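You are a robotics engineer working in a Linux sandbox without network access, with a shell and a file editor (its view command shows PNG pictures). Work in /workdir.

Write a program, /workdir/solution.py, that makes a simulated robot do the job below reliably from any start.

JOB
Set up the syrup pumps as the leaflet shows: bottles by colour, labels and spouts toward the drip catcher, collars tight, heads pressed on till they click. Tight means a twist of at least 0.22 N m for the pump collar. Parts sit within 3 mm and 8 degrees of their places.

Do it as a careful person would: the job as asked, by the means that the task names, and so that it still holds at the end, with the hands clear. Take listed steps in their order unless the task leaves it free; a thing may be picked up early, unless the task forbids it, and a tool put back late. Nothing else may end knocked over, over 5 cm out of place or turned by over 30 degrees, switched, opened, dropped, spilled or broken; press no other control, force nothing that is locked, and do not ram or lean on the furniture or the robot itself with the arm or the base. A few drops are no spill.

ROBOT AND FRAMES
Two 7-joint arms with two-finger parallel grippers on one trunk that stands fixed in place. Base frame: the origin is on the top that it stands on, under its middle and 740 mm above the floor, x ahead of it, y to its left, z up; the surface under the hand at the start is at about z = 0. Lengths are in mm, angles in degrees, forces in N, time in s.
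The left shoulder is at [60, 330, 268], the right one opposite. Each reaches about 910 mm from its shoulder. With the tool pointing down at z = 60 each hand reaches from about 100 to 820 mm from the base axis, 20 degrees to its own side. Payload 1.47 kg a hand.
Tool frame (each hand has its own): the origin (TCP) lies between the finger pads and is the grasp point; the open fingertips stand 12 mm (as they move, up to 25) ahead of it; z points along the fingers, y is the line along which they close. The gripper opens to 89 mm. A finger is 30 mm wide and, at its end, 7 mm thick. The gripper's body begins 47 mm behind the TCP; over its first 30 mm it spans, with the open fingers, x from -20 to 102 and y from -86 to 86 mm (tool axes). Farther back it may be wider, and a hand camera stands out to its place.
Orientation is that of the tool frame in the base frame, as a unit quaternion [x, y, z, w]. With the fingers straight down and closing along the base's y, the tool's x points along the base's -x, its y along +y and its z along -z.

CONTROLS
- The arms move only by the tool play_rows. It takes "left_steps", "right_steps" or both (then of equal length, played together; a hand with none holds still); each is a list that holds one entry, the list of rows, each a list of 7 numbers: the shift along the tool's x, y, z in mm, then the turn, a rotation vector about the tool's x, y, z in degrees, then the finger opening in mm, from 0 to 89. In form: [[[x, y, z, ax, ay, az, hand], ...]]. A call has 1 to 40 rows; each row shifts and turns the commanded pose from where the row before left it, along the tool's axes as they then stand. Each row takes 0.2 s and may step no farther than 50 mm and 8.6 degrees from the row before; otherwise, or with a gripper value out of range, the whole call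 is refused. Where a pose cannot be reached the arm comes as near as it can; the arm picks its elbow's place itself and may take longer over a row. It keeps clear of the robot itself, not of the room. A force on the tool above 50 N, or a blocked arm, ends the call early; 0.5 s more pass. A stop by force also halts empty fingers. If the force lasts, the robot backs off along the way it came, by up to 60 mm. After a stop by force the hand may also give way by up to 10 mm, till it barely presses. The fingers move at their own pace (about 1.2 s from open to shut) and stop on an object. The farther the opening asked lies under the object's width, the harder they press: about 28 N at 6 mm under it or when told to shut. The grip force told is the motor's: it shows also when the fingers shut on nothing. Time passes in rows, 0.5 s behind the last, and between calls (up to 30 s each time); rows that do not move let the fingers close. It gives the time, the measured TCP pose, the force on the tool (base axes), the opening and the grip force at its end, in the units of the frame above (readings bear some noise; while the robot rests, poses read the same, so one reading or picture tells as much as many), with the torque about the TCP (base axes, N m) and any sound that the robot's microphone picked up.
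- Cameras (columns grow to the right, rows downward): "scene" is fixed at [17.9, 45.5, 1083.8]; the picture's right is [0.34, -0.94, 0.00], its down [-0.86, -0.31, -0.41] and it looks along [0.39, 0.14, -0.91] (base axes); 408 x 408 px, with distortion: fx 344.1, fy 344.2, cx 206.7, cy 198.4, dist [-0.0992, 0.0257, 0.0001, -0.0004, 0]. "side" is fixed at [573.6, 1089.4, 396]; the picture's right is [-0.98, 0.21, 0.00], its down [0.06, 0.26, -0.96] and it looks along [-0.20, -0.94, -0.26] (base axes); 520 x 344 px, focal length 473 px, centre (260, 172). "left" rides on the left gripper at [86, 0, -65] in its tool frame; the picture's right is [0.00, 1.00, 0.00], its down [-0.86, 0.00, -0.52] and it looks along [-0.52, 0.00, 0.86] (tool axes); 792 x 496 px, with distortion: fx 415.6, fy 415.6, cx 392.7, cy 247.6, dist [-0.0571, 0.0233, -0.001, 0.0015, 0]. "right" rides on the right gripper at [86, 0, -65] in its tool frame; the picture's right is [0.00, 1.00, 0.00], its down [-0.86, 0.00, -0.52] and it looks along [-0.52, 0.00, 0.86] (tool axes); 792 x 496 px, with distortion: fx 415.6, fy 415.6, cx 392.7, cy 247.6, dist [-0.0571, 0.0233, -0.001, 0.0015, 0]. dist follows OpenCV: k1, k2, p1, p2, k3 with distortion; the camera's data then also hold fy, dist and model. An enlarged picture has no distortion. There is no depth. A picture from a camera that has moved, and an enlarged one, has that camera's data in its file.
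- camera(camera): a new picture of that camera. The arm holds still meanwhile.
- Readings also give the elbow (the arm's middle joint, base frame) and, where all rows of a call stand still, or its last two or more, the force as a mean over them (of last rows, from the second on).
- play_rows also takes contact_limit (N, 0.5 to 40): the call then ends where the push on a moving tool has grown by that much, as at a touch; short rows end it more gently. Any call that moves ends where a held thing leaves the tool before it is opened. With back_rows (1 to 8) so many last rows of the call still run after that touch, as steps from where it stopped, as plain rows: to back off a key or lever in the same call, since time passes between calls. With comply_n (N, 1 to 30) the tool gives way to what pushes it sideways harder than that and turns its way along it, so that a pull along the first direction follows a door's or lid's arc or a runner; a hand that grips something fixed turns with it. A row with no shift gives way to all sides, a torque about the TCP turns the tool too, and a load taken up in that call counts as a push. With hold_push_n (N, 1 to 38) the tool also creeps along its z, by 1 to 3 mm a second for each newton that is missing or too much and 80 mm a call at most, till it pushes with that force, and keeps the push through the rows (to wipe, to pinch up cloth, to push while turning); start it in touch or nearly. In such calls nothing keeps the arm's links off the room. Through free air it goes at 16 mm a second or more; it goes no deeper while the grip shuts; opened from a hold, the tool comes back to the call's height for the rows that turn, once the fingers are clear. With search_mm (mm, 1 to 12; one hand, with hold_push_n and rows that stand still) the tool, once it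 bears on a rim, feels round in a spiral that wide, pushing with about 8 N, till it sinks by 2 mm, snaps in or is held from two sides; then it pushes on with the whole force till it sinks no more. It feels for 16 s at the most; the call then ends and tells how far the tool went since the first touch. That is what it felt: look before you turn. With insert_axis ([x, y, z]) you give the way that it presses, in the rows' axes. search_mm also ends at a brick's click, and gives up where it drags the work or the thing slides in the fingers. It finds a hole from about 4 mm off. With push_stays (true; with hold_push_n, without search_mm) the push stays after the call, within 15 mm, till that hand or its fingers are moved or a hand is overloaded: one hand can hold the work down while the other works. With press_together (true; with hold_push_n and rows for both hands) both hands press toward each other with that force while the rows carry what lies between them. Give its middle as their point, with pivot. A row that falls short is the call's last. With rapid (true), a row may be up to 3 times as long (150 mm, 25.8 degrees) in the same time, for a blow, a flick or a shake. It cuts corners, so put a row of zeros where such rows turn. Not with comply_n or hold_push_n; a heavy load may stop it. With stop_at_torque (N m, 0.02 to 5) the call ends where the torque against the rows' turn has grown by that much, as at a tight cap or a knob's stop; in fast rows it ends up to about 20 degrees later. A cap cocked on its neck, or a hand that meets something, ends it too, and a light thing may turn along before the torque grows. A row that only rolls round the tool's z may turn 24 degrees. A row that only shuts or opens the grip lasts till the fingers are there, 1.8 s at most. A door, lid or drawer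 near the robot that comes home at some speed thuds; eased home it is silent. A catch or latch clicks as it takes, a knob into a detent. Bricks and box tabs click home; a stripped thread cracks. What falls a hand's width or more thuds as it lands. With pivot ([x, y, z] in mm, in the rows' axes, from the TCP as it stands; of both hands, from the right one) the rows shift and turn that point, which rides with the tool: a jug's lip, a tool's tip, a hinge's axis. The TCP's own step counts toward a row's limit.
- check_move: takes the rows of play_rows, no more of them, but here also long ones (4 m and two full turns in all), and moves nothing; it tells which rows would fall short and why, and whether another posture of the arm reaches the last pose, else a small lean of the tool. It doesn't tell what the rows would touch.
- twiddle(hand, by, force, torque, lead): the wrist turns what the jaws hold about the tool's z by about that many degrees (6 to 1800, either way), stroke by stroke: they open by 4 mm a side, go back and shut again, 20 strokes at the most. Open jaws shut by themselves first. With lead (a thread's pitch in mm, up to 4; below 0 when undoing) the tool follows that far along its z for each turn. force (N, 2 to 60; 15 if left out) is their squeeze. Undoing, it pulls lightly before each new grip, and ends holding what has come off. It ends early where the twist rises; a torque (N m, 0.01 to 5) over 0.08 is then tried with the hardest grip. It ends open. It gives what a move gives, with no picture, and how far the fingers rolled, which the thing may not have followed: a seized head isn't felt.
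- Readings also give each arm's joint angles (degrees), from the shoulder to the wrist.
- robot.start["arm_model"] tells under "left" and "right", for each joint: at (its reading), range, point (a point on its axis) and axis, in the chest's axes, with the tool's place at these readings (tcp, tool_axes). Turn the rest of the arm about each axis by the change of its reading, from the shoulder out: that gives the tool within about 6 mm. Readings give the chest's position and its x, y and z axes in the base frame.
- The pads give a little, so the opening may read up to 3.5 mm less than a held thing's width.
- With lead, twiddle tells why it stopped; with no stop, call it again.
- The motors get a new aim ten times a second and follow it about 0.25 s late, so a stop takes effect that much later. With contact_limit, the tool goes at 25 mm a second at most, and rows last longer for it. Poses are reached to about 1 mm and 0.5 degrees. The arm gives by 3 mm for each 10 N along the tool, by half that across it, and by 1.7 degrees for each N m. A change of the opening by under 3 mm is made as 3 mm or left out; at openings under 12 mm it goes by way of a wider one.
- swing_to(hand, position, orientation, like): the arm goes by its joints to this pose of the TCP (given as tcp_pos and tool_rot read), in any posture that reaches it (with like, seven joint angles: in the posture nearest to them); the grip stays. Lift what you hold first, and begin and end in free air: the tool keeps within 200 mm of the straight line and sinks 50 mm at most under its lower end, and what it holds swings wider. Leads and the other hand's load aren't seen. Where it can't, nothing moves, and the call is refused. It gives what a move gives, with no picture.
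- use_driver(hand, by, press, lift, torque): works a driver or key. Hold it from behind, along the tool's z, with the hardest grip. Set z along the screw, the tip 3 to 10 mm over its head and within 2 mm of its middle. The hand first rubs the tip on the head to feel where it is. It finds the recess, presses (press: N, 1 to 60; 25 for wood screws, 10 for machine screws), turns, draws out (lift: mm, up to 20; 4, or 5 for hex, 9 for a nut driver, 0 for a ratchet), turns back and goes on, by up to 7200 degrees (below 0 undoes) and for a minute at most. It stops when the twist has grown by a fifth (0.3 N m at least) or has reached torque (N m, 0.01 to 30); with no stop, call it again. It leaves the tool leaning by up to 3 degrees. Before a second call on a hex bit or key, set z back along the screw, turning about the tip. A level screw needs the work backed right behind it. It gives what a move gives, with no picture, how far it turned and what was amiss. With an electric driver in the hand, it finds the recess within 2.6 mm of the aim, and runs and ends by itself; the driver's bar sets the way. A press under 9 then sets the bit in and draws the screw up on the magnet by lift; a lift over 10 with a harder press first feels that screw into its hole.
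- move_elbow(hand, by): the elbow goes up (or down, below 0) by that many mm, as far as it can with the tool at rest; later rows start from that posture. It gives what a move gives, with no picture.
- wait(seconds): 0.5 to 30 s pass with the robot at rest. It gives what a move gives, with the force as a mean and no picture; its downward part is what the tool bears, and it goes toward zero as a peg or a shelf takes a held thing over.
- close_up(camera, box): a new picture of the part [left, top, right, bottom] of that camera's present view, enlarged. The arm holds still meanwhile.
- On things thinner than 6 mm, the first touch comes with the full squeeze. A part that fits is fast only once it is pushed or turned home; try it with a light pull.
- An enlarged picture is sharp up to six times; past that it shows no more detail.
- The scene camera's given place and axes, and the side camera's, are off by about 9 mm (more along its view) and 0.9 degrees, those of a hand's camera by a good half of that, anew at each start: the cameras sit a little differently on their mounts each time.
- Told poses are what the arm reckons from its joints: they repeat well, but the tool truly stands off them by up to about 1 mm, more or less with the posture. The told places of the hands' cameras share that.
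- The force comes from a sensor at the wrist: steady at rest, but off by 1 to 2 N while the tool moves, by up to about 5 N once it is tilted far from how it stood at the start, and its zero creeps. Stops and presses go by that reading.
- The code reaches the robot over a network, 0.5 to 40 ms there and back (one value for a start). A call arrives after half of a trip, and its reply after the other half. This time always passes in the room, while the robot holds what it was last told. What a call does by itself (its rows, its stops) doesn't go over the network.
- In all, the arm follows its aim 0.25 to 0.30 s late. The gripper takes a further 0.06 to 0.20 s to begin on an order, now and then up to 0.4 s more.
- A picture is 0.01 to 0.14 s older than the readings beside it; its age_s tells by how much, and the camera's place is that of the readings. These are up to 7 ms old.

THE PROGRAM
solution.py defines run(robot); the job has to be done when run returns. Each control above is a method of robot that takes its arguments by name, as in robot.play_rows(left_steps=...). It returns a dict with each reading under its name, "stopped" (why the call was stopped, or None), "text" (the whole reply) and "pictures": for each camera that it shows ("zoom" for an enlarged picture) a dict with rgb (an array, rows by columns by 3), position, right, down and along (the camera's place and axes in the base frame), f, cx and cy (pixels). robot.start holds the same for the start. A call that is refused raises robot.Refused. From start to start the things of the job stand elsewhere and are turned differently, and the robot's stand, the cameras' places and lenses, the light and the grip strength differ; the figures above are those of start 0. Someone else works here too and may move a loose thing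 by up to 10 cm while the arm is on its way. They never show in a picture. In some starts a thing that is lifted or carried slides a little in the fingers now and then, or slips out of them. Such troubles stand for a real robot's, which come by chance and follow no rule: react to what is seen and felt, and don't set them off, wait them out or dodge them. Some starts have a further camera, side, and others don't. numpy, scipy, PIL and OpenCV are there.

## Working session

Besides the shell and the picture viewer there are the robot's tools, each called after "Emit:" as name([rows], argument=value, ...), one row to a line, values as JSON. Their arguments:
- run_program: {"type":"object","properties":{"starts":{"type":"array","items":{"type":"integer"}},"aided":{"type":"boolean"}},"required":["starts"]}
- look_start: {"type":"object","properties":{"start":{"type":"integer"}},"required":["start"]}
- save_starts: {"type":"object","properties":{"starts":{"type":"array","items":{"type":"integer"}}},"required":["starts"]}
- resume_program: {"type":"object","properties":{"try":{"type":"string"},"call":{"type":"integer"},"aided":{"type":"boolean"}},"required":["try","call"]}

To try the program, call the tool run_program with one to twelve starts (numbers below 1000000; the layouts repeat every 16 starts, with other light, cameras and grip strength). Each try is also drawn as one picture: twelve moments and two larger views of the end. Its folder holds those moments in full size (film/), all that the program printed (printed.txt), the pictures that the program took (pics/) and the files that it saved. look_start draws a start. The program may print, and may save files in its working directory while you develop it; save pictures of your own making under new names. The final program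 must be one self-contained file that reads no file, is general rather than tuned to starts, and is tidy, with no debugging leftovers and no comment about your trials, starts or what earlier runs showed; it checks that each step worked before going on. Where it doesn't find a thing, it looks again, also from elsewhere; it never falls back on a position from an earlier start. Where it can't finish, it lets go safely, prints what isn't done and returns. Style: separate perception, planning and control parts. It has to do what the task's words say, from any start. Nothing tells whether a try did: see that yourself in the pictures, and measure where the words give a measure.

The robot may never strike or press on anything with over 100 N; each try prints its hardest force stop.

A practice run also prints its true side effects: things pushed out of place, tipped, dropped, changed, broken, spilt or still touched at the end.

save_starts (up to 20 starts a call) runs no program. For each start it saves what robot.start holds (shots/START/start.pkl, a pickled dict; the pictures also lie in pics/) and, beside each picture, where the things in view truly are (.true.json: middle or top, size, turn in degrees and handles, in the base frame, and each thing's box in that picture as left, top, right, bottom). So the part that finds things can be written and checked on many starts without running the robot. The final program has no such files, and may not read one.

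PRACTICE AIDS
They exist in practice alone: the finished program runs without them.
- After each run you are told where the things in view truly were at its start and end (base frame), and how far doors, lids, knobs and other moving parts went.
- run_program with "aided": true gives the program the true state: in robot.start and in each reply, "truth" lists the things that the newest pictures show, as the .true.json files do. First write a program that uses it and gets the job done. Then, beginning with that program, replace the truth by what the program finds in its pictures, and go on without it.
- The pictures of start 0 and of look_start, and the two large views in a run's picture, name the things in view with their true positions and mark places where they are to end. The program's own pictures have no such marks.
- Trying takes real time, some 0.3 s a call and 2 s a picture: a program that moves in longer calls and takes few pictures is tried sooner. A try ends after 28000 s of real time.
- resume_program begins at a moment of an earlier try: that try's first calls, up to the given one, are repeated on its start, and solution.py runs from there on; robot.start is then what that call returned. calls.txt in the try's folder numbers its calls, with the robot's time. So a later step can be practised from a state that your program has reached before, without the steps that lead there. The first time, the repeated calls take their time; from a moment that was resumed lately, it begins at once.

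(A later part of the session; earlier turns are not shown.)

```bash
cd /workdir; cat src/e_plan.py
```

```text
# =============================================================================
# Planning: grasps, places to look from, and routes between them
# =============================================================================

SENSES = {"left": 1, "right": -1}
FINGERS_DOWN = twist(about_y=180)
WRIST_BEHIND, WRIST_ASIDE, ARM_LONGEST, ARM_SHORTEST = 247.0, 76.0, 638.0, 135.0
ROW_SHIFT, CARRYING_SHIFT, SWEEP_STEP, ROW_TURN = 44.0, 32.0, 30.0, 8.2


def tool_pose(point, azimuth, lean=0.0):
    """The tool with its camera looking toward the azimuth and its fingers leaning that way."""
    return upright(*point, azimuth) @ twist(about_y=-lean) @ FINGERS_DOWN


def looking_at(camera, target, azimuth, distance, lean=0.0):
    """The tool's pose that puts the target in the middle of the picture; camera is its pose in the tool's frame."""
    tool = tool_pose((0, 0, 0), azimuth, lean)
    return twist(*(target - mapped(tool @ camera, (0, 0, distance)))) @ tool


def azimuth_and_lean(tool):
    """The tool's turn about the upright, and the rotation vector that then tips it."""
    axis = np.cross(-UP, tool[:3, 2])
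    lean = unit(axis) * np.degrees(np.arctan2(length(axis), -tool[2, 2]))
    return yaw_of(twist(0, 0, 0, *-lean) @ tool @ FINGERS_DOWN), lean


def wrist_of(side, tool):
    return tool[:3, 3] - WRIST_BEHIND * tool[:3, 2] - SHOULDERS[side]


def stretch(side, tool):
    """The distance from the shoulder to the wrist joint."""
    wrist = wrist_of(side, tool)
    return length(wrist - WRIST_ASIDE * unit(wrist - tool[:3, 2] * (wrist @ tool[:3, 2])))


def slant_of(tool):
    """The angle between the fingers and straight down."""
    return 180 - tilt_of(tool)


def slanted(tool):
    return slant_of(tool) > 42


def roll_of(side, tool):
    """About the last joint's angle, counted so that the ends of its range lie near 0 and 360."""
    return (azimuth_and_lean(tool)[0] - heading(wrist_of(side, tool))) % 360


def in_reach(side, tool, spare_roll=11.0):
    return (ARM_SHORTEST < stretch(side, tool) < ARM_LONGEST
            and spare_roll < roll_of(side, tool) < 360 - spare_roll)


def robot_in_the_way(side):
    """The parts of the robot from which a hand has to keep away."""
    return [*TRUNK, *(Thing("arm", KEPT_FROM_OWN_FOOT if other == side else KEPT_FROM_OTHER_ARM, upright(*shoulder[:2]))
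                      for other, shoulder in SHOULDERS.items())]


def highest(side, tool, wanted):
    """The wanted height for this pose, or the nearest lower one that the arm reaches."""
    return next((z for z in np.arange(wanted, 30.0, -5.0)
                 if stretch(side, raised(tool, z - tool[2, 3])) < ARM_LONGEST), min(wanted, 30.0))


def fan(radius, turn, lean, bearings):
    """Poses round the left shoulder, above all things, from which the camera takes in the table."""
    return [tool_pose((*(SHOULDERS["left"] + radius * direction(bearing))[:2], 350.0), bearing + turn, lean)
            for bearing in bearings]


SURVEYS = (fan(470, -45, 5, (-5, 25, 55)) + fan(470, -90, -18, range(48, -81, -16))
           + fan(300, 90, -18, range(-80, 49, 32)),
           fan(500, 60, -8, range(56, -73, -21)) + fan(340, -90, -10, range(-100, 81, 30)))


@cache
def gripper_shape(opening, upward):
    wrist = [] if upward is None else [Posed(WRIST_ROOM, twist(z=-WRIST_BEHIND, about_z=upward))]
    return Shape(finger_solids(opening) + PALM + CAMERA_MOUNT + wrist)


def gripper_at(tool, opening):
    """The gripper as a thing. The wrist counts where it comes down among the things."""
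    upward = 15 * round(heading(tool[2, :3]) / 15) if slanted(tool) else None
    return Thing("gripper", gripper_shape(round(opening), upward), tool)


def lowest(thing):
    return (thing.shape.points @ thing.pose[2, :3]).min() + thing.pose[2, 3]


def gap(mover, others, enough):
    """The least distance from a thing to the others, counted up to enough."""
    least, middle = enough, mover.middle
    for other in others:
        near = least + mover.shape.radius
        if length(other.middle - middle) - other.shape.radius > near or other.distance(middle[None])[0] > near:
            continue
        pair = (mover, other) if other.shape.radius > 110 else (other, mover)
        points = mapped(pair[0].pose, pair[0].shape.points)
        points = points[length(points - pair[1].middle, axis=1) < pair[1].shape.radius + least]
        if len(points):
            least = min(least, pair[1].distance(points).min())
    return least


def clearance(tools, opening, others, load=None, enough=30.0):
    """The least gap of the gripper, and of a load posed in the tool's frame, over these poses."""
    least = enough
    for tool in tools:
        least = gap(gripper_at(tool, opening), others, least)
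        if load is not None:
            least = gap(load.at(tool @ load.pose), others, least)
        if least < -5:
            break
    return least


def vantages(side, camera, points, azimuth, distance, lean, others):
    """Free poses near the one described from which the camera sees the points, the nearest first."""
    for turn, farther, more in sorted(itertools.product((0, -20, 20, -40, 40), (0, 50, -40, 100), (0, -15, 15, -30)),
                                      key=lambda change: length(np.divide(change, (20, 50, 15)))):
        tool = looking_at(camera, points.mean(0), azimuth + turn, distance + farther, lean + more)
        if in_reach(side, tool) and clearance([tool], 89, others) >= 25:
            hidden = np.any([hidden_by(thing, points, (tool @ camera)[:3, 3]) for thing in others], axis=0)
            if hidden.mean() < 0.1:
                yield tool


def line(start, goal, shift=ROW_SHIFT, turn=ROW_TURN):
    """Poses, a row apart, straight from the start to the goal."""
    step = untwist(inverse(start) @ goal)
    count = max(1, int(np.ceil(max(length(step[:3]) / shift, length(step[3:]) / turn))))
    return [start @ twist(*step * (index + 1) / count) for index in range(count)]


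def sweep(side, start, goal, bulge, timing):
    """Poses at z = 0 that go round the shoulder from under the start to under the goal.

    The hand turns during the part of the way that timing gives, in the sense that keeps its last joint in range.
    """
    shoulder = SHOULDERS[side][:2]
    ends = [pose[:2, 3] - shoulder for pose in (start, goal)]
    radii, bearing = [length(end) for end in ends], heading(ends[0])
    swing = heading(ends[1]) - bearing
    (azimuth, lean), (last_azimuth, last_lean) = azimuth_and_lean(start), azimuth_and_lean(goal)
    turn = roll_of(side, goal) - roll_of(side, start) + swing
    turn += wrapped(last_azimuth - azimuth - turn)
    way = abs(np.radians(swing)) * max(radii) + abs(radii[1] - radii[0]) + 2 * abs(bulge)
    turning = np.hypot(turn, length(last_lean - lean)) / (timing[1] - timing[0])
    poses = []
    for share in np.linspace(0, 1, int(max(way / SWEEP_STEP, turning / (ROW_TURN - 0.4))) + 2):
        turned = np.clip((share - timing[0]) / (timing[1] - timing[0]), 0, 1)
        radius = radii[0] + share * (radii[1] - radii[0]) + bulge * np.sin(np.pi * share)
        pose = twist(0, 0, 0, *(lean + turned * (last_lean - lean))) @ tool_pose((0, 0, 0), azimuth + turned * turn)
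        pose[:2, 3] = shoulder + radius * direction(bearing + share * swing)[:2]
        poses.append(pose)
    return poses


def over_things(side, level, first_z, last_z, cruising_z, is_clear):
    """The level poses, raised to the cruising height and over what is in the way; None if the arm is too short."""
    gone = np.cumsum([0, *itertools.starmap(apart, itertools.pairwise(level))])
    left, heights = gone[-1] - gone, []
    wanted = np.max([np.minimum(cruising_z, np.minimum(first_z + gone, last_z + left)),
                     first_z - gone, last_z - 2 * left], axis=0)
    for pose, z in zip(level, wanted):
        top = highest(side, pose, 560.0)
        heights.append(next((z for z in np.arange(min(z, top), top + 1, 15) if is_clear(raised(pose, z))), None))
        if heights[-1] is None:
            return None
    ramps = np.max(heights - 2 * np.maximum(abs(gone - gone[:, None]) - SWEEP_STEP / 2, 0), axis=1)
    return [raised(pose, highest(side, pose, z)) for pose, z in zip(level, ramps)]


def routes(side, start, goal, opening, others, load=None):
    """Ways from pose to pose that keep clear of the others, the roomy and plain ones first.

    An empty hand goes high; a load goes low, so that it has not far to fall.
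    """
    spare_roll = min(11.0, *(abs(wrapped(roll_of(side, end))) for end in (start, goal))) - 3
    hanging = max(24.0, -(load.points @ start[2, :3]).min()) if load else 24.0
    pace = CARRYING_SHIFT if load else ROW_SHIFT

    def room(pose, enough):
        movers = [gripper_at(pose, opening), *([load.at(pose @ load.pose)] if load else [])]
        return clearance([pose], opening, others, load, min(enough, *map(lowest, movers)))

    def keeps(pose, margin):
        margin = min(margin, *(end_gap - 1 + 0.1 * apart(pose, end) for end, end_gap in ends))
        return room(pose, margin) >= margin

    ends = [(end, room(end, 30.0)) for end in (start, goal)]
    for margin, timing, bulge, over in itertools.product(
            (22.0, 8.0) if ends[1][1] > 0 else (), ((0, 1), (0.5, 1), (0, 0.5)), (0, -70, 70, 140, -140, -220),
            (40,) if load else (165, 60)):
        corners = over_things(side, sweep(side, start, goal, bulge, timing), start[2, 3], goal[2, 3], hanging + over,
                              lambda pose: keeps(pose, margin))
        if corners:
            poses = [pose for first, second in itertools.pairwise([start, *corners, goal])
                     if not np.allclose(first, second, atol=1e-3) for pose in line(first, second, pace)] or [goal]
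            if (all(in_reach(side, pose, spare_roll) for pose in poses[:-1] if apart(pose, start) > 1)
                    and all(keeps(pose, 0.6 * margin if margin > 10 else margin - 3) for pose in poses)):
                yield poses


def round_shoulder(side, bearing, radius, z, roll):
    return tool_pose((*(SHOULDERS[side] + radius * direction(bearing))[:2], z), bearing + roll)


def home(side, roll=180.0):
    """A pose in free air, far from the wall."""
    return round_shoulder(side, {"left": 40, "right": 60}[side], 400, 400, roll)


# From home to where an arm is out of the other's way; the right one folds to pass the wall.
PARKING = {"left": [round_shoulder("left", 135, 490, 420, 180)],
           "right": [round_shoulder("right", bearing, radius, z, 270)
                     for bearing, radius, z in ((50, 165, 380), (-125, 165, 380), (-125, 490, 420))]}


ANY_TURN = tuple(range(0, 360, 15))
ANY_LEAN = (0, -12, 12, -24, 24, -34, 34)
ANY_SIDE = (-60, -75, -90, 30, -120, 120, -150, 150)
FROM_ABOVE = (-60, -75, -90, -105, -120)
ANY_ROLL = (0, -18, 18, -35, 35)
APPROACH, RETREAT, OVER_TABLE = 75.0, 60.0, 2.5


@dataclass(frozen=True)
class Hold:
    """How a standing part of some kind is taken."""
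    width: float            # between the pads
    height: float           # on the part, down to which the fingertips reach
    spare: float            # the opening exceeds the width by this on the way in
    squeeze: float          # and lies under it by this to hold
    lift: float             # how far the part is drawn out
    hover: float            # how far above its place it is brought
    alike: tuple            # turns of the part that come to the same
    turns: tuple = ANY_TURN             # of the tool against the part
    leans: tuple = ANY_LEAN
    shifts: tuple = ((0, 0),)           # along the part's x and z

    def pinch(self, point, turn, lean):
        """The tool's pose that has the point between the pads, just behind their ends."""
        return tool_pose(point, turn, lean) @ twist(z=6 - fingertips_ahead(self.width))

    def grasps(self, part):
        """The tool's poses in the part's frame, each with a cost for being less sure than the plain one."""
        for (along, higher), lean, turn in itertools.product(self.shifts, self.leans, self.turns):
            lower_corner = 6 * np.cos(np.radians(lean)) + 15 * np.sin(np.radians(abs(lean)))
            yield (self.pinch((along, 0, self.height + higher + max(6.0, lower_corner - 3)), turn, lean),
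                   0.3 * abs(lean) + 0.025 * lean ** 2 + 0.15 * abs(along) + higher)

    def off_the_table(self, tool):
        """The pose drawn up between the jaws, so far that the fingertips keep off the table, open and shut."""
        tips = np.vstack([lattice((-15, 15), (-opening / 2 - 7, opening / 2 + 7), [fingertips_ahead(opening)])
                          for opening in (self.width, self.width + self.spare)])
        way = UP - tool[:3, 1] * tool[2, 1]
        return twist(*way / way[2] * max(OVER_TABLE - mapped(tool, tips)[:, 2].min(), 0)) @ tool


@dataclass(frozen=True)
class FallenHold(Hold):
    """How a fallen part is taken: so slantwise that the wrist can turn it over. The turns count from level jaws."""
    span: tuple = (0, 0)    # of the heights on the part at which the pads may bear; they aim at the height
    facets: int = 1         # the pads lie flat on the part every so many degrees round it

    def grasps(self, part):
        down, axis = -part.pose[2, :3], np.outer(spaced(*self.span, 1.0), UP)
        level = self.facets * round(heading(down) / self.facets)
        rolls = ([(level + half + turn, abs(turn)) for half in (0, 180) for turn in self.turns]
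                 if abs(down[2]) < 0.9 else [(turn, 0) for turn in ANY_TURN])
        for lean, (turn, askew), aside, higher in itertools.product(self.leans, rolls, (0, -4, 4), spaced(-7, 7, 3.5)):
            tool = part.pose @ self.pinch(aside * direction(turn) + UP * (self.height + higher), turn, lean)
            if slant_of(tool) < 66:
                held = inverse(part.pose) @ self.off_the_table(tool)
                on_pads = mapped(inverse(held), axis) - UP * (fingertips_ahead(self.width) - 15)
                if (borne := np.count_nonzero((abs(on_pads) < 13).all(1))) >= 6:
                    yield held, 0.5 * max(14 - borne, 0) + 0.3 * (abs(aside) + abs(higher) + askew)


@dataclass(frozen=True)
class EndsHold(Hold):
    """How a short part that lies on its side is taken by its two ends."""

    def grasps(self, part):
        if abs(part.pose[2, 2]) < 0.3:
            for turn, lean in itertools.product(self.turns, self.leans):
                tool = self.pinch(mapped(part.pose, UP * self.height), heading(part.pose[:3, 2]) + turn, lean)
                yield inverse(part.pose) @ self.off_the_table(tool), 12 + 0.2 * abs(lean)


HOLDS = {
    "catcher": Hold(50, CATCHER_TOP - 6, 16, 9, 40, 32, (0, 180), (0, 180), shifts=((0, 0), (-70, 0), (70, 0))),
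    "bottle": Hold(50, 68, 20, 9, 40, 36, (0,), FACES, shifts=((0, 0), (0, 6), (0, 20))),
    "body": Hold(10, 131, 22, 10, 128, 125, ANY_TURN, leans=ANY_LEAN[:5]),
    "collar": Hold(36.5, 4, 16, 9, 40, 72, ANY_TURN),
    "spring": Hold(20.5, 5, 16, 4, 40, 52, ANY_TURN),
    "head": Hold(32, 6, 16, 9, 40, 32, (0,), (90, 270, 60, 120, 240, 300)),
}
FALLEN_HOLDS = {
    "bottle": FallenHold(50, 80, 20, 9, 40, 36, ANY_TURN, (0,), ANY_SIDE[:4], span=(50, 100), facets=90),
    "body": FallenHold(10, 147, 14, 10, 40, 125, ANY_TURN, ANY_ROLL, ANY_SIDE[:4], span=(129, 161)),
    "collar": FallenHold(36.5, 11.5, 14, 9, 40, 72, ANY_TURN, ANY_ROLL[:3], ANY_SIDE, span=(0, 19)),
    "spring": FallenHold(20.5, 17.5, 14, 4, 40, 52, ANY_TURN, ANY_ROLL[:3], ANY_SIDE[:4], span=(2, 23)),
    "head": FallenHold(24, 1, 14, 9, 40, 32, ANY_TURN, ANY_ROLL[:3], ANY_SIDE[1:], span=(0, 18)),
}
# Where a fallen part can also be taken just to lay it down elsewhere.
SHIFTING_HOLDS = {
    "bottle": [FallenHold(50, 50, 20, 9, 40, 36, ANY_TURN, (0,), FROM_ABOVE, span=(10, 100), facets=90)],
    "body": [FallenHold(19.3, 94, 12, 8, 60, 40, ANY_TURN, ANY_ROLL, FROM_ABOVE, span=(77, 111)),
             FallenHold(6.1, 48, 14, 6, 60, 40, ANY_TURN, ANY_ROLL, FROM_ABOVE, span=(25, 70)),
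             FallenHold(6.1, 22, 14, 6, 90, 40, ANY_TURN, ANY_ROLL, FROM_ABOVE, span=(2, 45))],
    "collar": [EndsHold(19.6, 9.8, 14, 8, 40, 40, ANY_TURN, (90, 270))],
    "spring": [EndsHold(24, 12.5, 14, 3, 40, 40, ANY_TURN, (90, 270))],
    "head": [EndsHold(27.5, 13.7, 16, 8, 40, 40, ANY_TURN, (90, 270))],
}


def hold_for(part):
    return (HOLDS if part.standing else FALLEN_HOLDS)[part.name]


def goes_straight_in(part):
    """A fallen part is first stood on the table, if it can stand and the fingers let it reach the table."""
    return part.standing or part.name in ("body", "head")


def backed_off(part, tool, by):
    """The open hand moved back from a part: upward from a high one, else along its own axis."""
    return raised(tool, by) if part.middle[2] > 45 and not slanted(tool) else tool @ twist(z=-by)


def drawn_out(part, hold, tool):
    """The tool once it has lifted the part clear of where it rests."""
    if not part.standing or slanted(tool):
        return raised(tool, hold.lift)
    return backed_off(part, tool, hold.hover if part.pose[2, 3] > 100 else hold.lift)


@dataclass
class Plan:
    """A way to move a part: the arm, the grasp in the part's frame, and the part's pose at the end."""
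    part: Thing
    hold: Hold
    side: str
    held: np.ndarray
    cost: float
    place: np.ndarray = None
    pocket: int = None      # None if the place is on the table

    @property
    def grasp(self):
        return self.part.pose @ self.held

    @property
    def release(self):
        return self.place @ self.held


def tightness(gap_left):
    return 60 * np.exp(-gap_left / 5)


def slant_cost(tool):
    return 0.15 * max(slant_of(tool) - 36, 0)


def pick_cost(side, part, hold, tool, others):
    """What it costs to take the part with the tool at this pose; None if that can't be done."""
    way = [*(backed_off(part, tool, by) for by in (0, 25, 50, APPROACH)), drawn_out(part, hold, tool)]
    closed = gripper_at(tool, hold.width + 3)
    if (not all(in_reach(side, pose) for pose in (way[0], *way[-2:])) or lowest(closed) < 0.5
            or gap(closed, [part], 5.0) < 0):
        return None
    if (kept := clearance(way, hold.width + hold.spare, others, enough=25.0)) < 1:
        return None
    stretches = [stretch(side, pose) for pose in (way[0], *way[-2:])]
    return (tightness(kept) + slant_cost(tool) + 0.01 * abs(roll_of(side, tool) - 180)
            + 0.15 * max(max(stretches) - 590, 0) + 0.8 * max(190 - min(stretches), 0))


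def place_cost(side, hold, placed, tool, others):
    """What it costs to let a part go with the tool at this pose; None if that can't be done.

    A part that is laid on its side may be let go a little early, when the fingertips meet the table.
    """
    way = [tool, raised(tool, 30), backed_off(placed, tool, RETREAT), raised(tool, max(hold.hover, RETREAT))]
    if (slant_of(tool) > 95 or not all(in_reach(side, pose, 14.0) for pose in (way[0], *way[-2:]))
            or (early := max(0.5 - lowest(gripper_at(tool, hold.width)), 0)) > (0 if placed.standing else 11)):
        return None
    if (kept := clearance(way, hold.width + 10, others, enough=20.0)) < 1:
        return None
    return (tightness(kept) + slant_cost(tool) + 2 * early + 0.15 * max(stretch(side, way[-1]) - 570, 0)
            + 0.1 * max(260 - stretch(side, tool), 0))


def picks(side, part, others, more_holds=()):
    """The ways in which this arm can take the part, as plans that have no place yet."""
    others = [other for other in others if other is not part]
    return [Plan(part, hold, side, held, doubt + cost) for hold in (hold_for(part), *more_holds)
            for held, doubt in hold.grasps(part)
            if (cost := pick_cost(side, part, hold, part.pose @ held, others)) is not None]


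def same_places(part, hold, place):
    """The poses that come to the same as the place. A fallen part may be rolled, as long as it stays on the table."""
    if part.at(place).standing:
        return [place @ spin for spin in turns(*hold.alike)]
    return [place @ spin for spin in turns(*ANY_TURN) if lowest(part.at(place @ spin)) > lowest(part.at(place)) - 1]


def plans(taken, place, pocket, others):
    """The ways to go on from these picks to the place, best first. Fallen parts are let go with the jaws level."""
    found, ends, poses = [], {}, {}
    for pick in taken:
        around, ways = [other for other in others if other is not pick.part], []
        if pick.hold not in poses:
            poses[pick.hold] = same_places(pick.part, pick.hold, place)
        for pose in poses[pick.hold]:
            end, placed = pose @ pick.held, pick.part.at(pose)
            if not placed.standing and abs(end[2, 1]) > 0.15:
                continue
            if (key := (pick.hold, *np.round(end, 2).ravel())) not in ends:
                ends[key] = place_cost(pick.side, pick.hold, placed, end, around)
            if ends[key] is not None:
                cost = (pick.cost + ends[key] + 2 * (placed.middle - pick.part.at(place).middle)[2]
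                        + 0.02 * abs(roll_of(pick.side, end) - roll_of(pick.side, pick.grasp)))
                ways.append(replace(pick, cost=cost, place=pose, pocket=pocket))
        found += sorted(ways, key=lambda plan: plan.cost)[:1 if pick.part.standing else None]
    return unlike(found)


def unlike(found):
    """The plans in the order of their costs, without those that differ little from a cheaper one."""
    kept = {}
    for plan in sorted(found, key=lambda plan: plan.cost):
        kept.setdefault(tuple(np.round(np.r_[plan.grasp[:3, :3].ravel(), plan.release[:3, :3].ravel(),
                                             plan.held[:2, 3] / 300], 1)), plan)
    return list(kept.values())


def way_of(plan, start, others):
    """The legs of the tool's whole way for a plan, or None if one of them has no clear route."""
    part, hold, tool, end = plan.part, plan.hold, plan.grasp, plan.release
    lifted, load = drawn_out(part, hold, tool), part.at(inverse(plan.held))
    there = next(routes(plan.side, start, backed_off(part, tool, APPROACH), hold.width + hold.spare, others), None)
    carry = there and next(routes(plan.side, lifted, raised(end, hold.hover), hold.width,
                                  [other for other in others if other is not part], load), None)
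    return carry and [there, [tool], [lifted], carry, [end], [backed_off(part.at(plan.place), end, RETREAT)]]


def lying_rests(part):
    """The ways in which a fallen part can be laid down: on its side, or as it lies now if it can't drop far."""
    rests = [resting(part.shape, *attitude) for attitude in RESTING[part.name] if 45 < attitude[0] < 135]
    present = twist(*-part.middle[:2], -lowest(part)) @ part.pose
    if part.middle[2] - lowest(part) < 20 and all(length(rest[2, :3] - present[2, :3]) > 0.1 for rest in rests):
        rests.append(present)
    return rests


def spare_spots(part, others, most):
    """Open places on the table where a part can wait: amid the other things, and handy for both arms."""
    middles = np.array([thing.middle[:2] for thing in others if thing.name != "wall"], np.float32)
    hull, spots = cv2.convexHull(middles), lattice(range(100, 600, 25), range(-200, 700, 25), [20])
    spots = spots[[cv2.pointPolygonTest(hull, tuple(spot[:2]), True) > 0 for spot in spots]]
    room = np.min([other.distance(spots) for other in others if other is not part], axis=0)
    room -= length(part.shape.points[:, :2], axis=1).max()
    reaches = np.array([length(spots[:, :2] - shoulder[:2], axis=1) for shoulder in SHOULDERS.values()])
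    worth = (np.minimum(room, 90 if part.standing else 150) - 0.3 * np.maximum(abs(reaches[0] - 400) - 120, 0)
             - 0.05 * reaches[1])
    found = []
    for index in np.argsort(-worth):
        place = upright(*spots[index, :2])
        if room[index] > 15 and len(found) < most and all(apart(place, other) > 70 for other in found):
            found.append(place)
    return found


def open_places(part, rest, others):
    """The part's poses at the spare spots, resting in this way and turned in any way that makes a difference."""
    spins = turns(0) if rest[2, 2] < -0.9 or (rest[2, 2] > 0.9 and hold_for(part).alike == ANY_TURN) else turns(*FACES)
    places = [spot @ spin @ rest for spot in spare_spots(part.at(rest), others, 6 if part.standing else 4)
              for spin in spins]
    return [place for place in places if gap(part.at(place), others, 12.0) >= 12]


def stances(point, azimuths, stroke, opening, others):
    """The left hand's upright poses at the point with room to turn on by the stroke, the best first."""
    costs = {}
    for azimuth in azimuths:
        tools = [tool_pose(point, azimuth + turned) for turned in spaced(0, stroke, 20)]
        if all(in_reach("left", tool, 35.0) for tool in tools) and (kept := clearance(tools, opening, others)) > 1:
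            costs[azimuth] = tightness(kept) + 0.01 * abs(roll_of("left", tools[0]) + stroke / 2 - 180)
    return [tool_pose(point, azimuth) for azimuth in sorted(costs, key=costs.get)]
```

```bash
cd /workdir; grep -h -B3 -A1 "passed its limit" runs/03[49]_*/log.txt runs/040_*/log.txt | sed 's/ T\[[^]]*\]//; s/ J\[[^]]*\]//' | cut -c1-200; cat x/cp.py; cat x/t32.py
```

```text
 #618 1338s l 2r  at [432.3 286.8 226.4] F[-5.6  1.2 26.6] op 0.0/22.4 
 #619 1339s l 2r  at [432.4 286.8 226.2] F[-6.3  1.3 28.5] op 0.0/22.3 
 #620 1340s l 2r  at [432.2 286.5 226.2] F[-6.4  1.6 30. ] op 0.0/22.1 
 #621 1341s l 2r  at [431.8 286.4 221.7] F[-0.5  0.7  0.5] op 0.0/21.7 {'stopped': 'row 2: passed its limit at 50 N (the readings are from after the stop)', 'heard': 'snap'}
 #622 1342s l 5r  at [432.4 287.1 235.4] F[0.1 0.6 0.2] op 0.0/21.6 
--
 #586 1234s l 2r  at [323.6 204.2 227.5] F[-2.2  2.5 26.2] op 0.0/21.4 
 #587 1235s l 2r  at [323.3 204.9 227.5] F[-2.4  1.8 27.5] op 0.0/22.3 
 #588 1236s l 2r  at [323.3 204.5 227.2] F[-2.3  3.  29.6] op 0.0/22.4 
 #589 1237s l 2r  at [322.6 205.3 222.3] F[ 0.6 -0.3  1.3] op 0.0/22.0 {'stopped': 'row 2: passed its limit at 50 N (the readings are from after the stop)', 'heard': 'snap'}
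 #590 1239s l 5r  at [322.9 204.9 235.4] F[ 0.8 -0.2  0.4] op 0.0/20.4 
--
 #622 1330s l 2r  at [477.7  83.5 226.5] F[-4.6  2.1 28.9] op 0.0/22.2 
 #623 1331s l 2r  at [477.6  83.3 226.2] F[-5.3  2.7 30.2] op 0.0/22.1 
 #624 1332s l 2r  at [477.6  83.3 226.1] F[-5.5  2.7 32. ] op 0.0/22.2 
 #625 1333s l 2r  at [477.   83.7 221.7] F[0.2 0.7 0.6] op 0.0/22.3 {'stopped': 'row 2: passed its limit at 50 N (the readings are from after the stop)', 'heard': 'snap'}
 #626 1335s l 5r  at [477.3  83.8 235. ] F[ 0.5  0.5 -0.7] op 0.0/22.8 
"offline job from a checkpoint: job=cp(run,start,n)"
import sys; sys.path.insert(0,'/workdir'); sys.path.insert(0,'/workdir/x')
import dev
from dev import *
src=open('/workdir/src/z_debug.py').read().replace("open('log.txt', 'w', buffering=1)","sys.stdout")
exec(src,dev.__dict__)
class R: n=0; last={}
dev._ROBOT[0]=R()
def cp(run,start,n):
    fs=sorted(glob.glob(RUN((run,start))+'/state*.pkl'),key=lambda f:abs(int(f.split('state')[-1][:-4])-n))
    j=dev._rich(L(fs[0]),{})['job']; j.__dict__.pop('travel',None)
    for h in (j.hand,j.idle): h.lens['rgb']=np.zeros((496,792,3),np.uint8)
    return j
Hand.can_follow=lambda s,*a:True
def use(j,side):
    if side!=j.hand.side: j.hand,j.idle=j.idle,j.hand; j.hand.aim=home(side)
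Job.use=use
txt=dev._txt
def views_of(run,start,lo,hi,mount=None):
    out=[]
    for n in nums((run,start)):
        if lo<n<=hi: v=V(f'{RUN((run,start))}/v{n:03d}.pkl',mount); v.n=n; out.append(v)
    return out
def blockers(j,part,side='left'):
    O=[o for o in j.obstacles(side=side) if o is not part]; C=collections.Counter()
    for hold in (hold_for(part),*(() if part.standing else SHIFTING_HOLDS.get(part.name,()))):
        for held,_ in hold.grasps(part):
            tool=part.pose@held; way=[*(backed_off(part,tool,by) for by in (0,25,50,APPROACH)),drawn_out(part,hold,tool)]
            if not all(in_reach(side,p) for p in (way[0],*way[-2:])): C[hold.height,'reach']+=1; continue
            cl=gripper_at(tool,hold.width+3)
            if lowest(cl)<.5: C[hold.height,'low']+=1; continue
            if gap(cl,[part],5.)<0: C[hold.height,'self']+=1; continue
            b=tuple(o.name for o in O if clearance(way,hold.width+hold.spare,[o],enough=5.)<1)
            C[hold.height,b or 'OK']+=1
    return dict(C)

LAYOUT_AT = [(282,254),(425,92),(220,241),(444,183),(366,233),(395,207),(383,278),(379,199),(359,340),(287,169),(377,131),(360,251),(412,175),(472,135),(416,182),(457,172)]
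def layout_of(job):
    return int(np.argmin(length(np.array(LAYOUT_AT) - job.bench.caddy.pose[:2, 3], axis=1)))
def arm_drops(job, drops):
    "drops: {number of placed parts: row}"
    travel = job.travel
    def dropping(goal):
        n = len(job.bench.placed)
        if job.load is None or n not in drops or job.hand.side != 'left' or not job.plan.part.standing:
            return travel(goal)
        hand = job.hand
        poses = next((p for p in itertools.islice(routes(hand.side, hand.aim, goal, hand.asked, job.obstacles(), job.load), 5) if hand.can_follow(p)), None)
        if poses is None: return travel(goal)
        k = int(drops.pop(n) * min(len(poses), 20))
        poses = (poses + [poses[-1]] * 3)[:k + 3]
        rows = hand._rows(poses, hand.aim)
        for row in rows[k:]: row[6] = job.plan.hold.width + 14
        hand._play(rows); hand.aim = poses[-1]; hand.asked = rows[-1][6]
        NOTE('DROPPED', job.load.name, k, poses[k][:3, 3])
        raise Setback('injected drop')
    job.travel = dropping
def truth_note(job):
    NOTE('truth', [(t['name'], t['centre'], t['yaw'], t['tilt']) for t in _ROBOT[0].last.get('truth', [])])
def script(job, extra):
    if extra is None:
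        job.make_room(); job.first_survey()
    k = layout_of(job); rng = np.random.default_rng(100 * SALT + k)
    drops = {first + int(rng.integers(3)): rng.random() for first, p in zip((1, 4, 7, 10, 13), ODDS) if rng.random() < p}
    if rng.random() < 0.0: drops[0] = rng.random()
    if k in QUIET or extra is not None: drops = {}
    NOTE('layout', k, sorted(drops.items()))
    plain = CHECKPOINT
    def checkpoint(job, *extra):
        t = job.__dict__.pop('travel', None); plain(job, *extra); job.travel = t
    globals()['CHECKPOINT'] = checkpoint
    arm_drops(job, drops)
    job.work(True)
    with contextlib.suppress(Setback): job.travel(home(job.hand.side))
SALT, ODDS, QUIET = 5, (0.3, 0.5, 0.6, 0.6, 0.8), ()
MOST_EFFORTS = 9
```

```bash
cd /workdir; cat src/d_survey.py
```

```text
def line_with_ends(half):
    """The outline of a lone straight edge; an edge that runs on beyond its ends matches it badly."""
    ends = [samples(between((side * (half + 10), 0, 0), (side * (half + 100), 0, 0), 6), (1, 0, 0), 0)
            for side in (-1, 1)]
    return np.vstack([samples(between((-half, 0, 0), (half, 0, 0), 6), (0, 1, 0), 0), *ends])


def turns(*angles):
    return tuple(twist(about_z=angle) for angle in angles)


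@dataclass(frozen=True)
class Sought:
    """How a kind of thing is searched for on the chart and then confirmed in the views."""
    shape: Shape
    level: float
    step: float                     # of the chart
    yaws: tuple                     # tried on the chart
    spread: tuple                   # tried in the views
    share: float                    # of its edge samples that must show there
    guesses: tuple = turns(0)       # poses that the chart cannot tell apart
    outline: np.ndarray = None      # if not that of the shape's top

    def candidates(self, views, foot, most):
        outline = top_outline(self.shape, self.level) if self.outline is None else self.outline
        poses = Chart(views, self.step).search(outline, foot + self.level, self.yaws, most)
        return [raised(pose, foot) for pose in poses]


SOUGHT = {
    "leaflet": Sought(LEAFLET, 5.0, 4.0, range(0, 180, 2), (25, 6, 0, 0, 0, 1.5), 0.8, turns(0, 180),
                      line_with_ends(210)),
    "jar": Sought(JAR, 0.0, 4.0, (0,), (10, 10, 0, 0, 0, 0), 0.56, outline=samples(spokes(40) * 50, spokes(40), 0)),
    "caddy": Sought(CADDY, CADDY_TOP, 4.0, range(0, 360, 3), (6, 6, 0, 0, 0, 3), 0.55),
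    "rack": Sought(RACK, RACK_TOP, 4.0, range(0, 180, 3), (6, 5, 0, 0, 0, 3), 0.55),
    "bottle": Sought(BOTTLE, NECK_Z - 1, 1.5, (0,), (2, 2, 0, 0, 0, 17), 0.5, turns(0, 30, 60)),
    "catcher": Sought(CATCHER, CATCHER_TOP, 2.5, range(0, 180, 3), (4.2, 3, 0, 0, 0, 2.5), 0.55),
    "head": Sought(HEAD, 25.0, 2.0, range(0, 360, 10), (3, 3, 0, 0, 0, 8), 0.5),
    "collar": Sought(COLLAR, 19.4, 1.5, (0,), (2, 2, 0, 0, 0, 0), 0.55),
    "spring": Sought(SPRING, 21.0, 1.5, (0,), (2, 2, 0, 0, 0, 0), 0.5),
}


def best_views(views, thing, others, most):
    """The views that show the thing best: much of it, and from near by."""
    points = mapped(thing.pose, thing.shape.points[::max(1, len(thing.shape.points) // 40)])
    points = points[points[:, 2] >= np.median(points[:, 2])]
    worth = np.array([view.sees(points, others).mean() ** 2 / length(view.eye - thing.middle) for view in views])
    return [views[index] for index in np.argsort(-worth)[:most] if worth[index] > 0]


def slots_astray(catcher, views, others):
    """By how many slots the catcher's row of slots in the views is shifted against its pose."""
    shifts = np.arange(-3, 4)
    xs = SLOTS_X[0] + np.arange(shifts[0], len(SLOTS_X) + shifts[-1]) * SLOT_PITCH
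    points, votes = mapped(catcher.pose, lattice(xs, (-8, 8, -17.6, 17.6), [CATCHER_TOP + 0.5])), np.zeros(len(xs))
    for view in views:
        seen = view.sees(points, others).reshape(-1, 4).all(1)
        tones = np.log(read_pixels(view.rgb, view.project(points)).mean(1) + 4).reshape(-1, 4)
        darker = tones[:, 2:].min(1) - tones[:, :2].max(1)
        if seen.any() and (usual := np.median(darker[seen])) > 0.1:
            votes += seen * (np.clip(darker / usual, 0, 1) - 0.4)
    return shifts[np.argmax(np.convolve(votes, np.ones(len(SLOTS_X)), "valid") - 0.1 * np.abs(shifts))]


def locate(thing, views, spread, others):
    """The thing's match near its pose; the spread counts along level axes."""
    match = fit(thing, views, spread, others=others, axes=thing.pose if thing.standing else twist(*thing.middle))
    if thing.name == "catcher" and (astray := slots_astray(thing.at(match.pose), views, others)):
        return fit(thing.at(match.pose @ twist(x=astray * SLOT_PITCH)), views, np.minimum(spread, 1), others=others)
    return match


def with_spout(match, views, others):
    """A head's match, or a clearly better one with the head turned about its own axis."""
    def merit(found):
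        return (found.share - 0.4) * found.count

    tries = []
    for spin in turns(*range(0, 360, 15)):
        fitter = Fitter(Thing("head", HEAD, match.pose @ spin), views, others)
        fitter.search(np.array([0, 0, 0, 0, 0, 8.0]))
        tries.append(fitter.match())
    turned = fit(Thing("head", HEAD, max(tries, key=merit).pose), views, (1, 1, 0, 0, 0, 2), others=others)
    return turned if turned.good(0.6) and merit(turned) > merit(match) + 10 else match


def confirm(thing, views, spread, others, guesses=turns(0)):
    """The thing's best match near its pose, in the views that show it best."""
    near = best_views(views, thing, others, 4)
    return max((locate(thing.at(thing.pose @ guess), near, spread, others) for guess in guesses),
               key=lambda match: match.share)


def overlaps(thing, others):
    """Whether the thing would stand in the room that another takes up."""
    points = mapped(thing.pose, (thing.shape.points + thing.shape.middle) / 2)
    return any(other.distance(points).min() < 0 for other in others
               if length(other.middle - thing.middle) < other.shape.radius + thing.shape.radius)


def find(name, count, views, others, foot=0.0):
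    """Up to so many things of a kind that stand on the foot's level, clear of the others; the clearest first."""
    sought, good, tried = SOUGHT[name], [], 0
    for pose in sought.candidates(views, foot, 24):
        thing = Thing(name, sought.shape, pose)
        if not overlaps(thing, others):
            match, tried = confirm(thing, views, sought.spread, others, sought.guesses), tried + 1
            if match.good(sought.share) and not overlaps(thing.at(match.pose), others):
                good.append(match)
        if tried >= count + 2 and len(good) >= count:
            break
    NOTE(name, tried, good)
    found = []
    for match in sorted(good, key=lambda match: -match.share):
        if len(found) < count and not overlaps(thing := Thing(name, sought.shape, match.pose), found):
            found.append(thing)
    return found


def bodies_in(rack, views, others):
    """The bodies that hang in the rack."""
    hung = [Thing("body", BODY, rack.pose @ twist(x, 0, RACK_TOP - FLANGE_Z)) for x in RACK_X]
    matches = [confirm(body, views, (3, 3, 0, 0, 0, 0), [rack, *others]) for body in hung]
    NOTE("bodies", [round(match.share, 2) for match in matches])
    return [Thing("body", BODY, match.pose) for match in matches if match.good()]


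# By how much a part is tipped and rolled when it rests on a level, and when it leans on something.
RESTING = {"catcher": [(0, 0)], "bottle": [(0, 0), (90, 0)], "body": [(84.6, 0)],
           "collar": [(0, 0), (90, 0), (180, 0)], "spring": [(0, 0), (90, 0)],
           "head": [(0, 0), (78.7, 12), (78.7, 168), (180, 0)]}
LEANING = {"catcher": [(8, 0), (22, 90)], "bottle": [(20, 0), (72, 0), (108, 0), (90, 20), (90, 45), (90, 70)],
           "body": [(0, 0), (58, 0), (73, 0), (97, 0), (110, 0)],
           "collar": [(28, 0), (65, 0), (115, 0), (152, 0)], "spring": [],
           "head": [(165, 90), (165, 270), *((78.7, 90 + side * by) for side in (-1, 1) for by in (90, 104, 118, 135))]}
# The share of its edge samples from which on a part is taken to be recognised.
TELLING = {"catcher": 0.58, "bottle": 0.57, "body": 0.63, "collar": 0.58, "spring": 0.56, "head": 0.47}
LENIENCE = 0.13     # less will do where something is known to lie


def rough_poses(name, feet, views, others):
    """Poses, each with its attitude, in which a part with its middle over one of the feet may show in the views.

    Feet on the table are lifted onto whatever stands there.
    """
    shape, centre, guesses = PARTS[name], feet.mean(0), []
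    ground = Ground([] if centre[2] > 1 else others, centre)
    maps = [EdgeMap(view, centre, [other for other in others if other.name in ("collar", "spring", "head")])
            for view in views]
    for attitude in RESTING[name] + LEANING[name]:
        tries, rest = [], resting(shape, *attitude)
        for yaw in spaced(0, 360, np.degrees(5 / shape.radius))[1:]:
            thing = Thing(name, shape, upright(*centre, yaw) @ rest)
            shifts = feet - centre + np.outer(ground.lifts(thing, feet - centre), UP)
            scores, count = map(sum, zip(*(edges.scores(thing, shifts) for edges in maps)))
            tries.append((scores.max() / (count + 20), attitude, twist(*shifts[scores.argmax()]) @ thing.pose))
        guesses += sorted(tries, key=lambda found: -found[0])[:3]
    return [guess[1:] for guess in sorted(guesses, key=lambda found: -found[0])[:10]]


def recognise(name, feet, views, others):
    """The best match of a part that lies in any way over the feet. The odder the pose, the less its share counts."""
    shape, matches = PARTS[name], [Match(np.eye(4), 0.0, 0)]

    def refine(pose, spread, doubt):
        """The best pose within the spread. A doubtful one counts as a match only if it leans on something."""
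        thing = Thing(name, shape, pose)
        thing = thing.at(fit(thing, views, spread, others=others, axes=twist(*thing.middle)).pose)
        if not doubt or min(other.distance(mapped(thing.pose, shape.skin)).min() for other in others) < 6:
            match = loose_match(thing, views, others)
            matches.append(replace(match, share=match.share - doubt - 25 / max(match.count, 1)))
        return thing.pose

    for attitude, pose in rough_poses(name, feet, views, others):
        rise = 3.0 * (pose[2, 3] > resting(shape, *attitude)[2, 3] + 0.5)
        level = refine(pose, (3, 3, rise, 0, 0, 230 / shape.radius), 0.05 * (attitude in LEANING[name]))
        refine(level, (1.5, 1.5, 2.5 + rise, 9, 9, 3), 0.06)
    refine(max(matches, key=lambda match: match.share).pose, (3, 3, 4, 9, 9, 4), 0.06)
    return max(matches, key=lambda match: match.share)


def overturned(collar, view, others):
    """Whether the view shows that a collar's narrow and wide holes are the other way round than its pose has them."""
    own, other = (loose_match(Thing("holes", COLLAR_HOLES, collar.pose @ turn), [view], others)
                  for turn in (np.eye(4), END_OVER_END))
    NOTE("holes", own, other)
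    return other.good(max(own.share + 0.3, 0.5))


HUES = {"red": 0.0, "orange": 30.0, "green": 130.0}


def colours_on(views, pose, patch, normal, others):
    """For each view that shows a flat patch, given in the pose's frame: its colours, and how large it shows."""
    points, normal = mapped(pose, patch), pose[:3, :3] @ normal
    for view in views:
        sight = view.eye - points.mean(0)
        if (facing := unit(sight) @ normal) > 0.15 and view.sees(points, others).mean() > 0.9:
            yield read_pixels(view.rgb, view.project(points)) + 4.0, facing * 400 / length(sight)


def hue_of(views, pose, patch, normal, others):
    """The patch's hue, or None where no view shows it."""
    tints = [size * (colours / colours.sum(1, keepdims=True)).mean(0) @ np.exp(2j * np.pi * np.arange(3) / 3)
             for colours, size in colours_on(views, pose, patch, normal, others)]
    return float(np.angle(sum(tints), deg=True)) if tints else None


def name_hues(hues, names):
    """Deals out the colours' names to the hues, each at most once."""
    return min(itertools.permutations(names, len(hues)),
               key=lambda order: sum(wrapped(hue - HUES[name]) ** 2 for hue, name in zip(hues, order)))


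TAGS = [lattice(x + spaced(-24, 24, 4), [-2.6], (20, 24, 28)) for x in POCKETS_X]
LABEL_PATCHES = np.array([lattice((-14, -12, 12, 14), [-25.2], (72, 76, 80, 84)),     # paper beside the label's dot
                          lattice((-3, -1, 1, 3), [-25.2], (74, 76, 78, 80)),         # the dot
                          lattice((-12, -4, 4, 12), [-25.2], (94, 96, 98, 100))])     # the bottle above the label
FACES = (0, 90, 180, 270)


def pocket_colours(caddy, views, others):
    """The colours of the pockets' tags, or None where the views leave them open."""
    hues = [hue_of(views, caddy.pose, tag, (0, -1, 0), others) for tag in TAGS]
    NOTE("tags", hues)
    return None if None in hues else name_hues(hues, HUES)


def hue_of_bottle(bottle, views):
    """The hue of the side that lies uppermost."""
    if bottle.standing:
        return hue_of(views, bottle.pose, spokes(16) * 19 + UP * SHOULDER_Z, UP, []) or 0.0
    up = bottle.pose[2, :3]
    return hue_of(views, bottle.pose, lattice([0], spaced(-16, 16, 4), (95, 99)) + 25.2 * up, up, []) or 0.0


def shows_label(pose, views, others):
    """Whether the -y side of a bottle at this pose bears the label; None where no view shows that side."""
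    shown = list(colours_on(views, pose, LABEL_PATCHES.reshape(-1, 3), (0, -1, 0), others))
    if not shown or max(size for _, size in shown) < 0.2:
        return None
    pale = np.log([np.median(colours.min(1).reshape(3, -1), axis=1) for colours, _ in shown])
    NOTE("label", yaw_of(pose), np.average(pale[:, 0] - pale[:, 1:].max(1), weights=[size ** 2 for _, size in shown]))
    return bool(np.average(pale[:, 0] - pale[:, 1:].max(1), weights=[size ** 2 for _, size in shown]) > 0.4)


def narrow_label(bottle, views, others):
    """Strikes out the sides that the views show bare. Once one side is left, it becomes the bottle's -y side."""
    shown = {turn: shows_label(bottle.pose @ twist(about_z=turn), views, others) for turn in bottle.label_turns}
    left = [turn for turn in shown if shown[turn]] or [turn for turn in shown if shown[turn] is None] or FACES
    if len(left) == 1:
        bottle.pose, left = bottle.pose @ twist(about_z=left[0]), [0]
    bottle.label_turns = tuple(left)


# =============================================================================
# Perception: what stands where on the table
# =============================================================================

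SHOULDERS = {"left": np.array([60.0, 330.0, 268.0]), "right": np.array([60.0, -330.0, 268.0])}
TRUNK = [Thing("post", POST, np.eye(4)), Thing("mast", MAST, twist(-5, 0, 105, about_y=-13))]
ROBOT = [*TRUNK, *(Thing("arm", ARM_FOOT, upright(*shoulder[:2])) for shoulder in SHOULDERS.values())]

SEATS_Z = {"bottle": POCKET_FLOOR, "body": POCKET_FLOOR + NECK_Z - FLANGE_Z, "collar": 125.0, "spring": 144.6,
           "head": 170.0}
UNFASTENED = {"collar": 9.0, "head": 6.0}       # how much higher these rest till they are screwed or pressed down
SLOTS = [("catcher", 1), *itertools.product(SEATS_Z, (1, 0, 2))]


def seat(name, pocket):
    """A part's place in the caddy's frame."""
    if name == "catcher":
        return upright(0, TRAY_Y, TRAY_FLOOR)
    return upright(POCKETS_X[pocket], POCKET_Y, SEATS_Z[name])


def feet_around(points):
    """The points over which the middle of a part may be if it shows, perhaps only in part, as this patch."""
    reach = min(length(points - points.mean(0), axis=1).max() + 8, 46)
    feet = lattice(*[spaced(-reach, reach, 2)] * 2, [0])
    return points.mean(0) + feet[length(feet, axis=1) < reach]


def pieces(points):
    """A patch, and if it is too long for one part, also its halves."""
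    along = (points - points.mean(0)) @ np.linalg.eigh(np.cov(points.T, ddof=0))[1][:, -1]
    return [points] + ([points[along < 0], points[along >= 0]] if np.ptp(along) > 150 else [])


class Bench:
    """What is known to be on the table. Placed parts are kept by their slot, a name and a pocket."""

    def __init__(self):
        self.caddy, self.loose, self.fixtures, self.placed = None, [], [], {}
        self.colours = None     # of the pockets
        self.first_views, self.first_things = [], []
        self.doubted = []       # finds that the next search passes over

    def things(self, *without):
        """All that takes up room, but for these."""
        known = [self.caddy, *self.placed.values(), *self.loose, *self.fixtures]
        return [thing for thing in known if thing is not None and thing not in without]

    def place_of(self, name, pocket):
        return self.caddy.pose @ seat(name, pocket)

    def stack(self, pocket):
        return [part for (name, where), part in self.placed.items() if where == pocket and name != "catcher"]

    def open_pockets(self, name):
        return [pocket for kind, pocket in SLOTS if kind == name and (kind, pocket) not in self.placed]

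    def lacking(self, name):
        """How many parts of a kind are not accounted for."""
        return len(self.open_pockets(name)) - sum(part.name == name for part in self.loose)

    def missing(self):
        return [name for name in PARTS if self.lacking(name) > 0]

    def pocket_under(self, part):
        """The open pocket in or over which a loose part stands, or None."""
        return next((pocket for pocket in self.open_pockets(part.name)
                     if part.standing and apart(part.pose, self.place_of(part.name, pocket)) < 20), None)

    def sits(self, part, pocket):
        """Whether a part that stands over the pocket is the right one, and is down on its seat."""
        offset = inverse(self.place_of(part.name, pocket)) @ part.pose
        if part.name == "bottle" and not (part.colour == self.colours[pocket] and part.label_turns == (0,)
                                          and abs(yaw_of(offset)) < 8):
            return False
        return length(offset[:2, 3]) < 5 and -3 < offset[2, 3] < UNFASTENED.get(part.name, 0.0) + 2.7

    def note_seated(self):
        """Counts the loose parts that sit on their seats as placed."""
        for part in list(self.loose):
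            if (pocket := self.pocket_under(part)) is not None and self.sits(part, pocket):
                self.loose.remove(part)
                rest = raised(self.place_of(part.name, pocket), UNFASTENED.get(part.name, 0.0))
                self.placed[part.name, pocket] = part.at(upright(*rest[:3, 3], yaw_of(part.pose)))

    def move_station(self, pose):
        change = pose @ inverse(self.caddy.pose)
        for part in (self.caddy, *self.placed.values()):
            part.pose = change @ part.pose

    def find_caddy(self, views):
        """Finds the caddy, and with it how the camera sits. Tells whether it did."""
        for pose in SOUGHT["caddy"].candidates(views, 0.0, 4):
            caddy = Thing("caddy", CADDY, pose)
            views[0].mount.error = np.zeros(6)
            match = calibrate(views[0].mount, best_views(views, caddy, [], 6), caddy, 18.0)
            NOTE("caddy", match, views[0].mount.error)
            if match.good(0.72):
                self.caddy = caddy.at(upright(*match.pose[:2, 3], 0, yaw_of(match.pose)))
                return True
        return False

    def find_station(self, views):
        """Finds the caddy anew, with whatever is in it. Tells whether it did."""
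        station = joined("station", [self.caddy, *self.placed.values()])
        best = confirm(station, views, (5, 5, 0, 0, 0, 2), ROBOT)
        if not best.good(0.55):
            guesses = SOUGHT["caddy"].candidates(views, 0.0, 4)
            guesses += [catcher.pose @ twist(about_z=turn) @ twist(y=-TRAY_Y, z=-TRAY_FLOOR) for turn in (0, 180)
                        for catcher in find("catcher", 1, views, ROBOT, TRAY_FLOOR)]
            best = max([best, *(confirm(station.at(pose), views, (6, 6, 0, 0, 0, 3), ROBOT) for pose in guesses)],
                       key=lambda match: match.share)
        NOTE("station", best)
        if best.good(0.45):
            self.move_station(best.pose)
        return best.good(0.45)

    def find_fixtures(self, views):
        """Finds what is not to be moved, and the bodies in the rack."""
        if not any(thing.name == "wall" for thing in self.fixtures):
            self.fixtures = find("leaflet", 1, views, [self.caddy, *ROBOT])
            self.fixtures += [Thing("wall", WALL, leaflet.pose) for leaflet in self.fixtures]
            self.fixtures += find("jar", 1, views, self.things() + ROBOT)
        self.loose = [part for part in self.loose if not (part.name == "body" and part.standing)]
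        racks = [thing for thing in self.fixtures if thing.name == "rack"]
        self.fixtures = [thing for thing in self.fixtures if thing not in racks]
        others = self.things() + ROBOT
        if not any(confirm(rack, views, (2, 2, 0, 0, 0, 1), others).good(0.5) for rack in racks):
            racks = find("rack", 2, views, others) or racks
        if hung := {rack: bodies_in(rack, views, others) for rack in racks}:
            self.fixtures.append(max(hung, key=lambda rack: len(hung[rack])))
            self.loose += hung[self.fixtures[-1]][:self.lacking("body")]

    def add(self, part):
        self.loose.append(replace(part, label_turns=FACES) if part.name == "bottle" else part)

    def find_standing(self, views):
        """Finds the missing parts that stand on the table, the large ones first."""
        for name in ("bottle", "catcher", "head", "collar", "spring"):
            for part in find(name, self.lacking(name), views, self.things() + ROBOT) if self.lacking(name) else ():
                self.add(part)

    def check_loose(self, views):
        """Forgets the loose parts that the views do not show where they were."""
        for part in list(self.loose):
            match = confirm(part, views, (2, 2, 0, 0, 0, 2), self.things() + ROBOT)
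            if match.good(0.55):
                part.pose = match.pose
            else:
                NOTE("gone", part, match)
                self.loose.remove(part)

    def forget_near(self, tool):
        self.loose = [part for part in self.loose if length(part.middle[:2] - tool[:2, 3]) > 90]

    def doubt(self, parts):
        self.loose, self.doubted = [part for part in self.loose if part not in parts], parts

    def remember(self, views):
        self.first_views, self.first_things = views, [replace(thing) for thing in self.things()]

    def novelties(self, views):
        """Where something shows that was not there at first and is not known: each by its feet and its clearness."""
        def changed(things, others):
            return [thing for thing in things
                    if not any(thing.name == other.name and length(thing.points - other.points, axis=1).max() < 4
                               for other in others)]

        now = self.things()
        patches = new_patches(views, self.first_views, changed(now, self.first_things) + ROBOT,
                              changed(self.first_things, now))
        return [(feet_around(np.c_[piece, np.zeros(len(piece))]), clearness)
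                for clearness, points in patches[:5] for piece in pieces(points)]

    def explains(self, feet):
        """Whether a known part lies at the place."""
        return any(part.distance(feet.mean(0)[None])[0] < 20 for part in self.loose)

    def hiding_places(self, near):
        """The feet of the places in the caddy where the part that is due may have come to rest, the near ones first."""
        name = next(name for name in PARTS if self.open_pockets(name))
        seats = [mapped(self.place_of(name, pocket), lattice(*[spaced(-6, 6, 2)] * 2, spaced(0, 28, 2)))
                 for pocket in self.open_pockets(name)]
        tops = [mapped(self.caddy.pose, lattice(x + spaced(-48, 48, 2.5), spaced(-80, 80, 2.5), [0]))
                for x in POCKETS_X]
        return [feet for group in (seats, tops) if self.lacking(name)
                for feet in sorted(group, key=lambda feet: length(feet.mean(0)[:2] - near[:2, 3]))]

    def free_point(self, foot):
        """A point in free air, as near above the foot as may be."""
        points = foot + lattice(spaced(-30, 30, 6), spaced(-30, 30, 6), spaced(15, 75, 6))
        room = np.min([thing.distance(points) for thing in self.things()], axis=0)
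        return points[np.argmin(length(points - foot, axis=1) + 10 * np.maximum(15 - room, 0))]

    def examine(self, feet, sure, views):
        """Adds the missing parts that the views show over the feet."""
        while views and self.missing():
            matches = {name: recognise(name, feet, views, self.things() + ROBOT) for name in self.missing()}
            NOTE("examined", feet.mean(0), sure, len(views), list(matches.items()))
            name = max(matches, key=lambda name: matches[name].share - TELLING[name])
            part = Thing(name, PARTS[name], matches[name].pose)
            if not matches[name].good(TELLING[name] - LENIENCE * sure) or overlaps(part, self.loose + self.doubted):
                return
            self.add(part)
            sure = False

    def name_bottles(self, views):
        bottles = [part for part in self.loose if part.name == "bottle"]
        colours = set(HUES) - {part.colour for part in self.placed.values()}
        for bottle, colour in zip(bottles, name_hues([hue_of_bottle(bottle, views) for bottle in bottles], colours)):
            bottle.colour = colour
        NOTE("stock", self.loose, self.fixtures)
```

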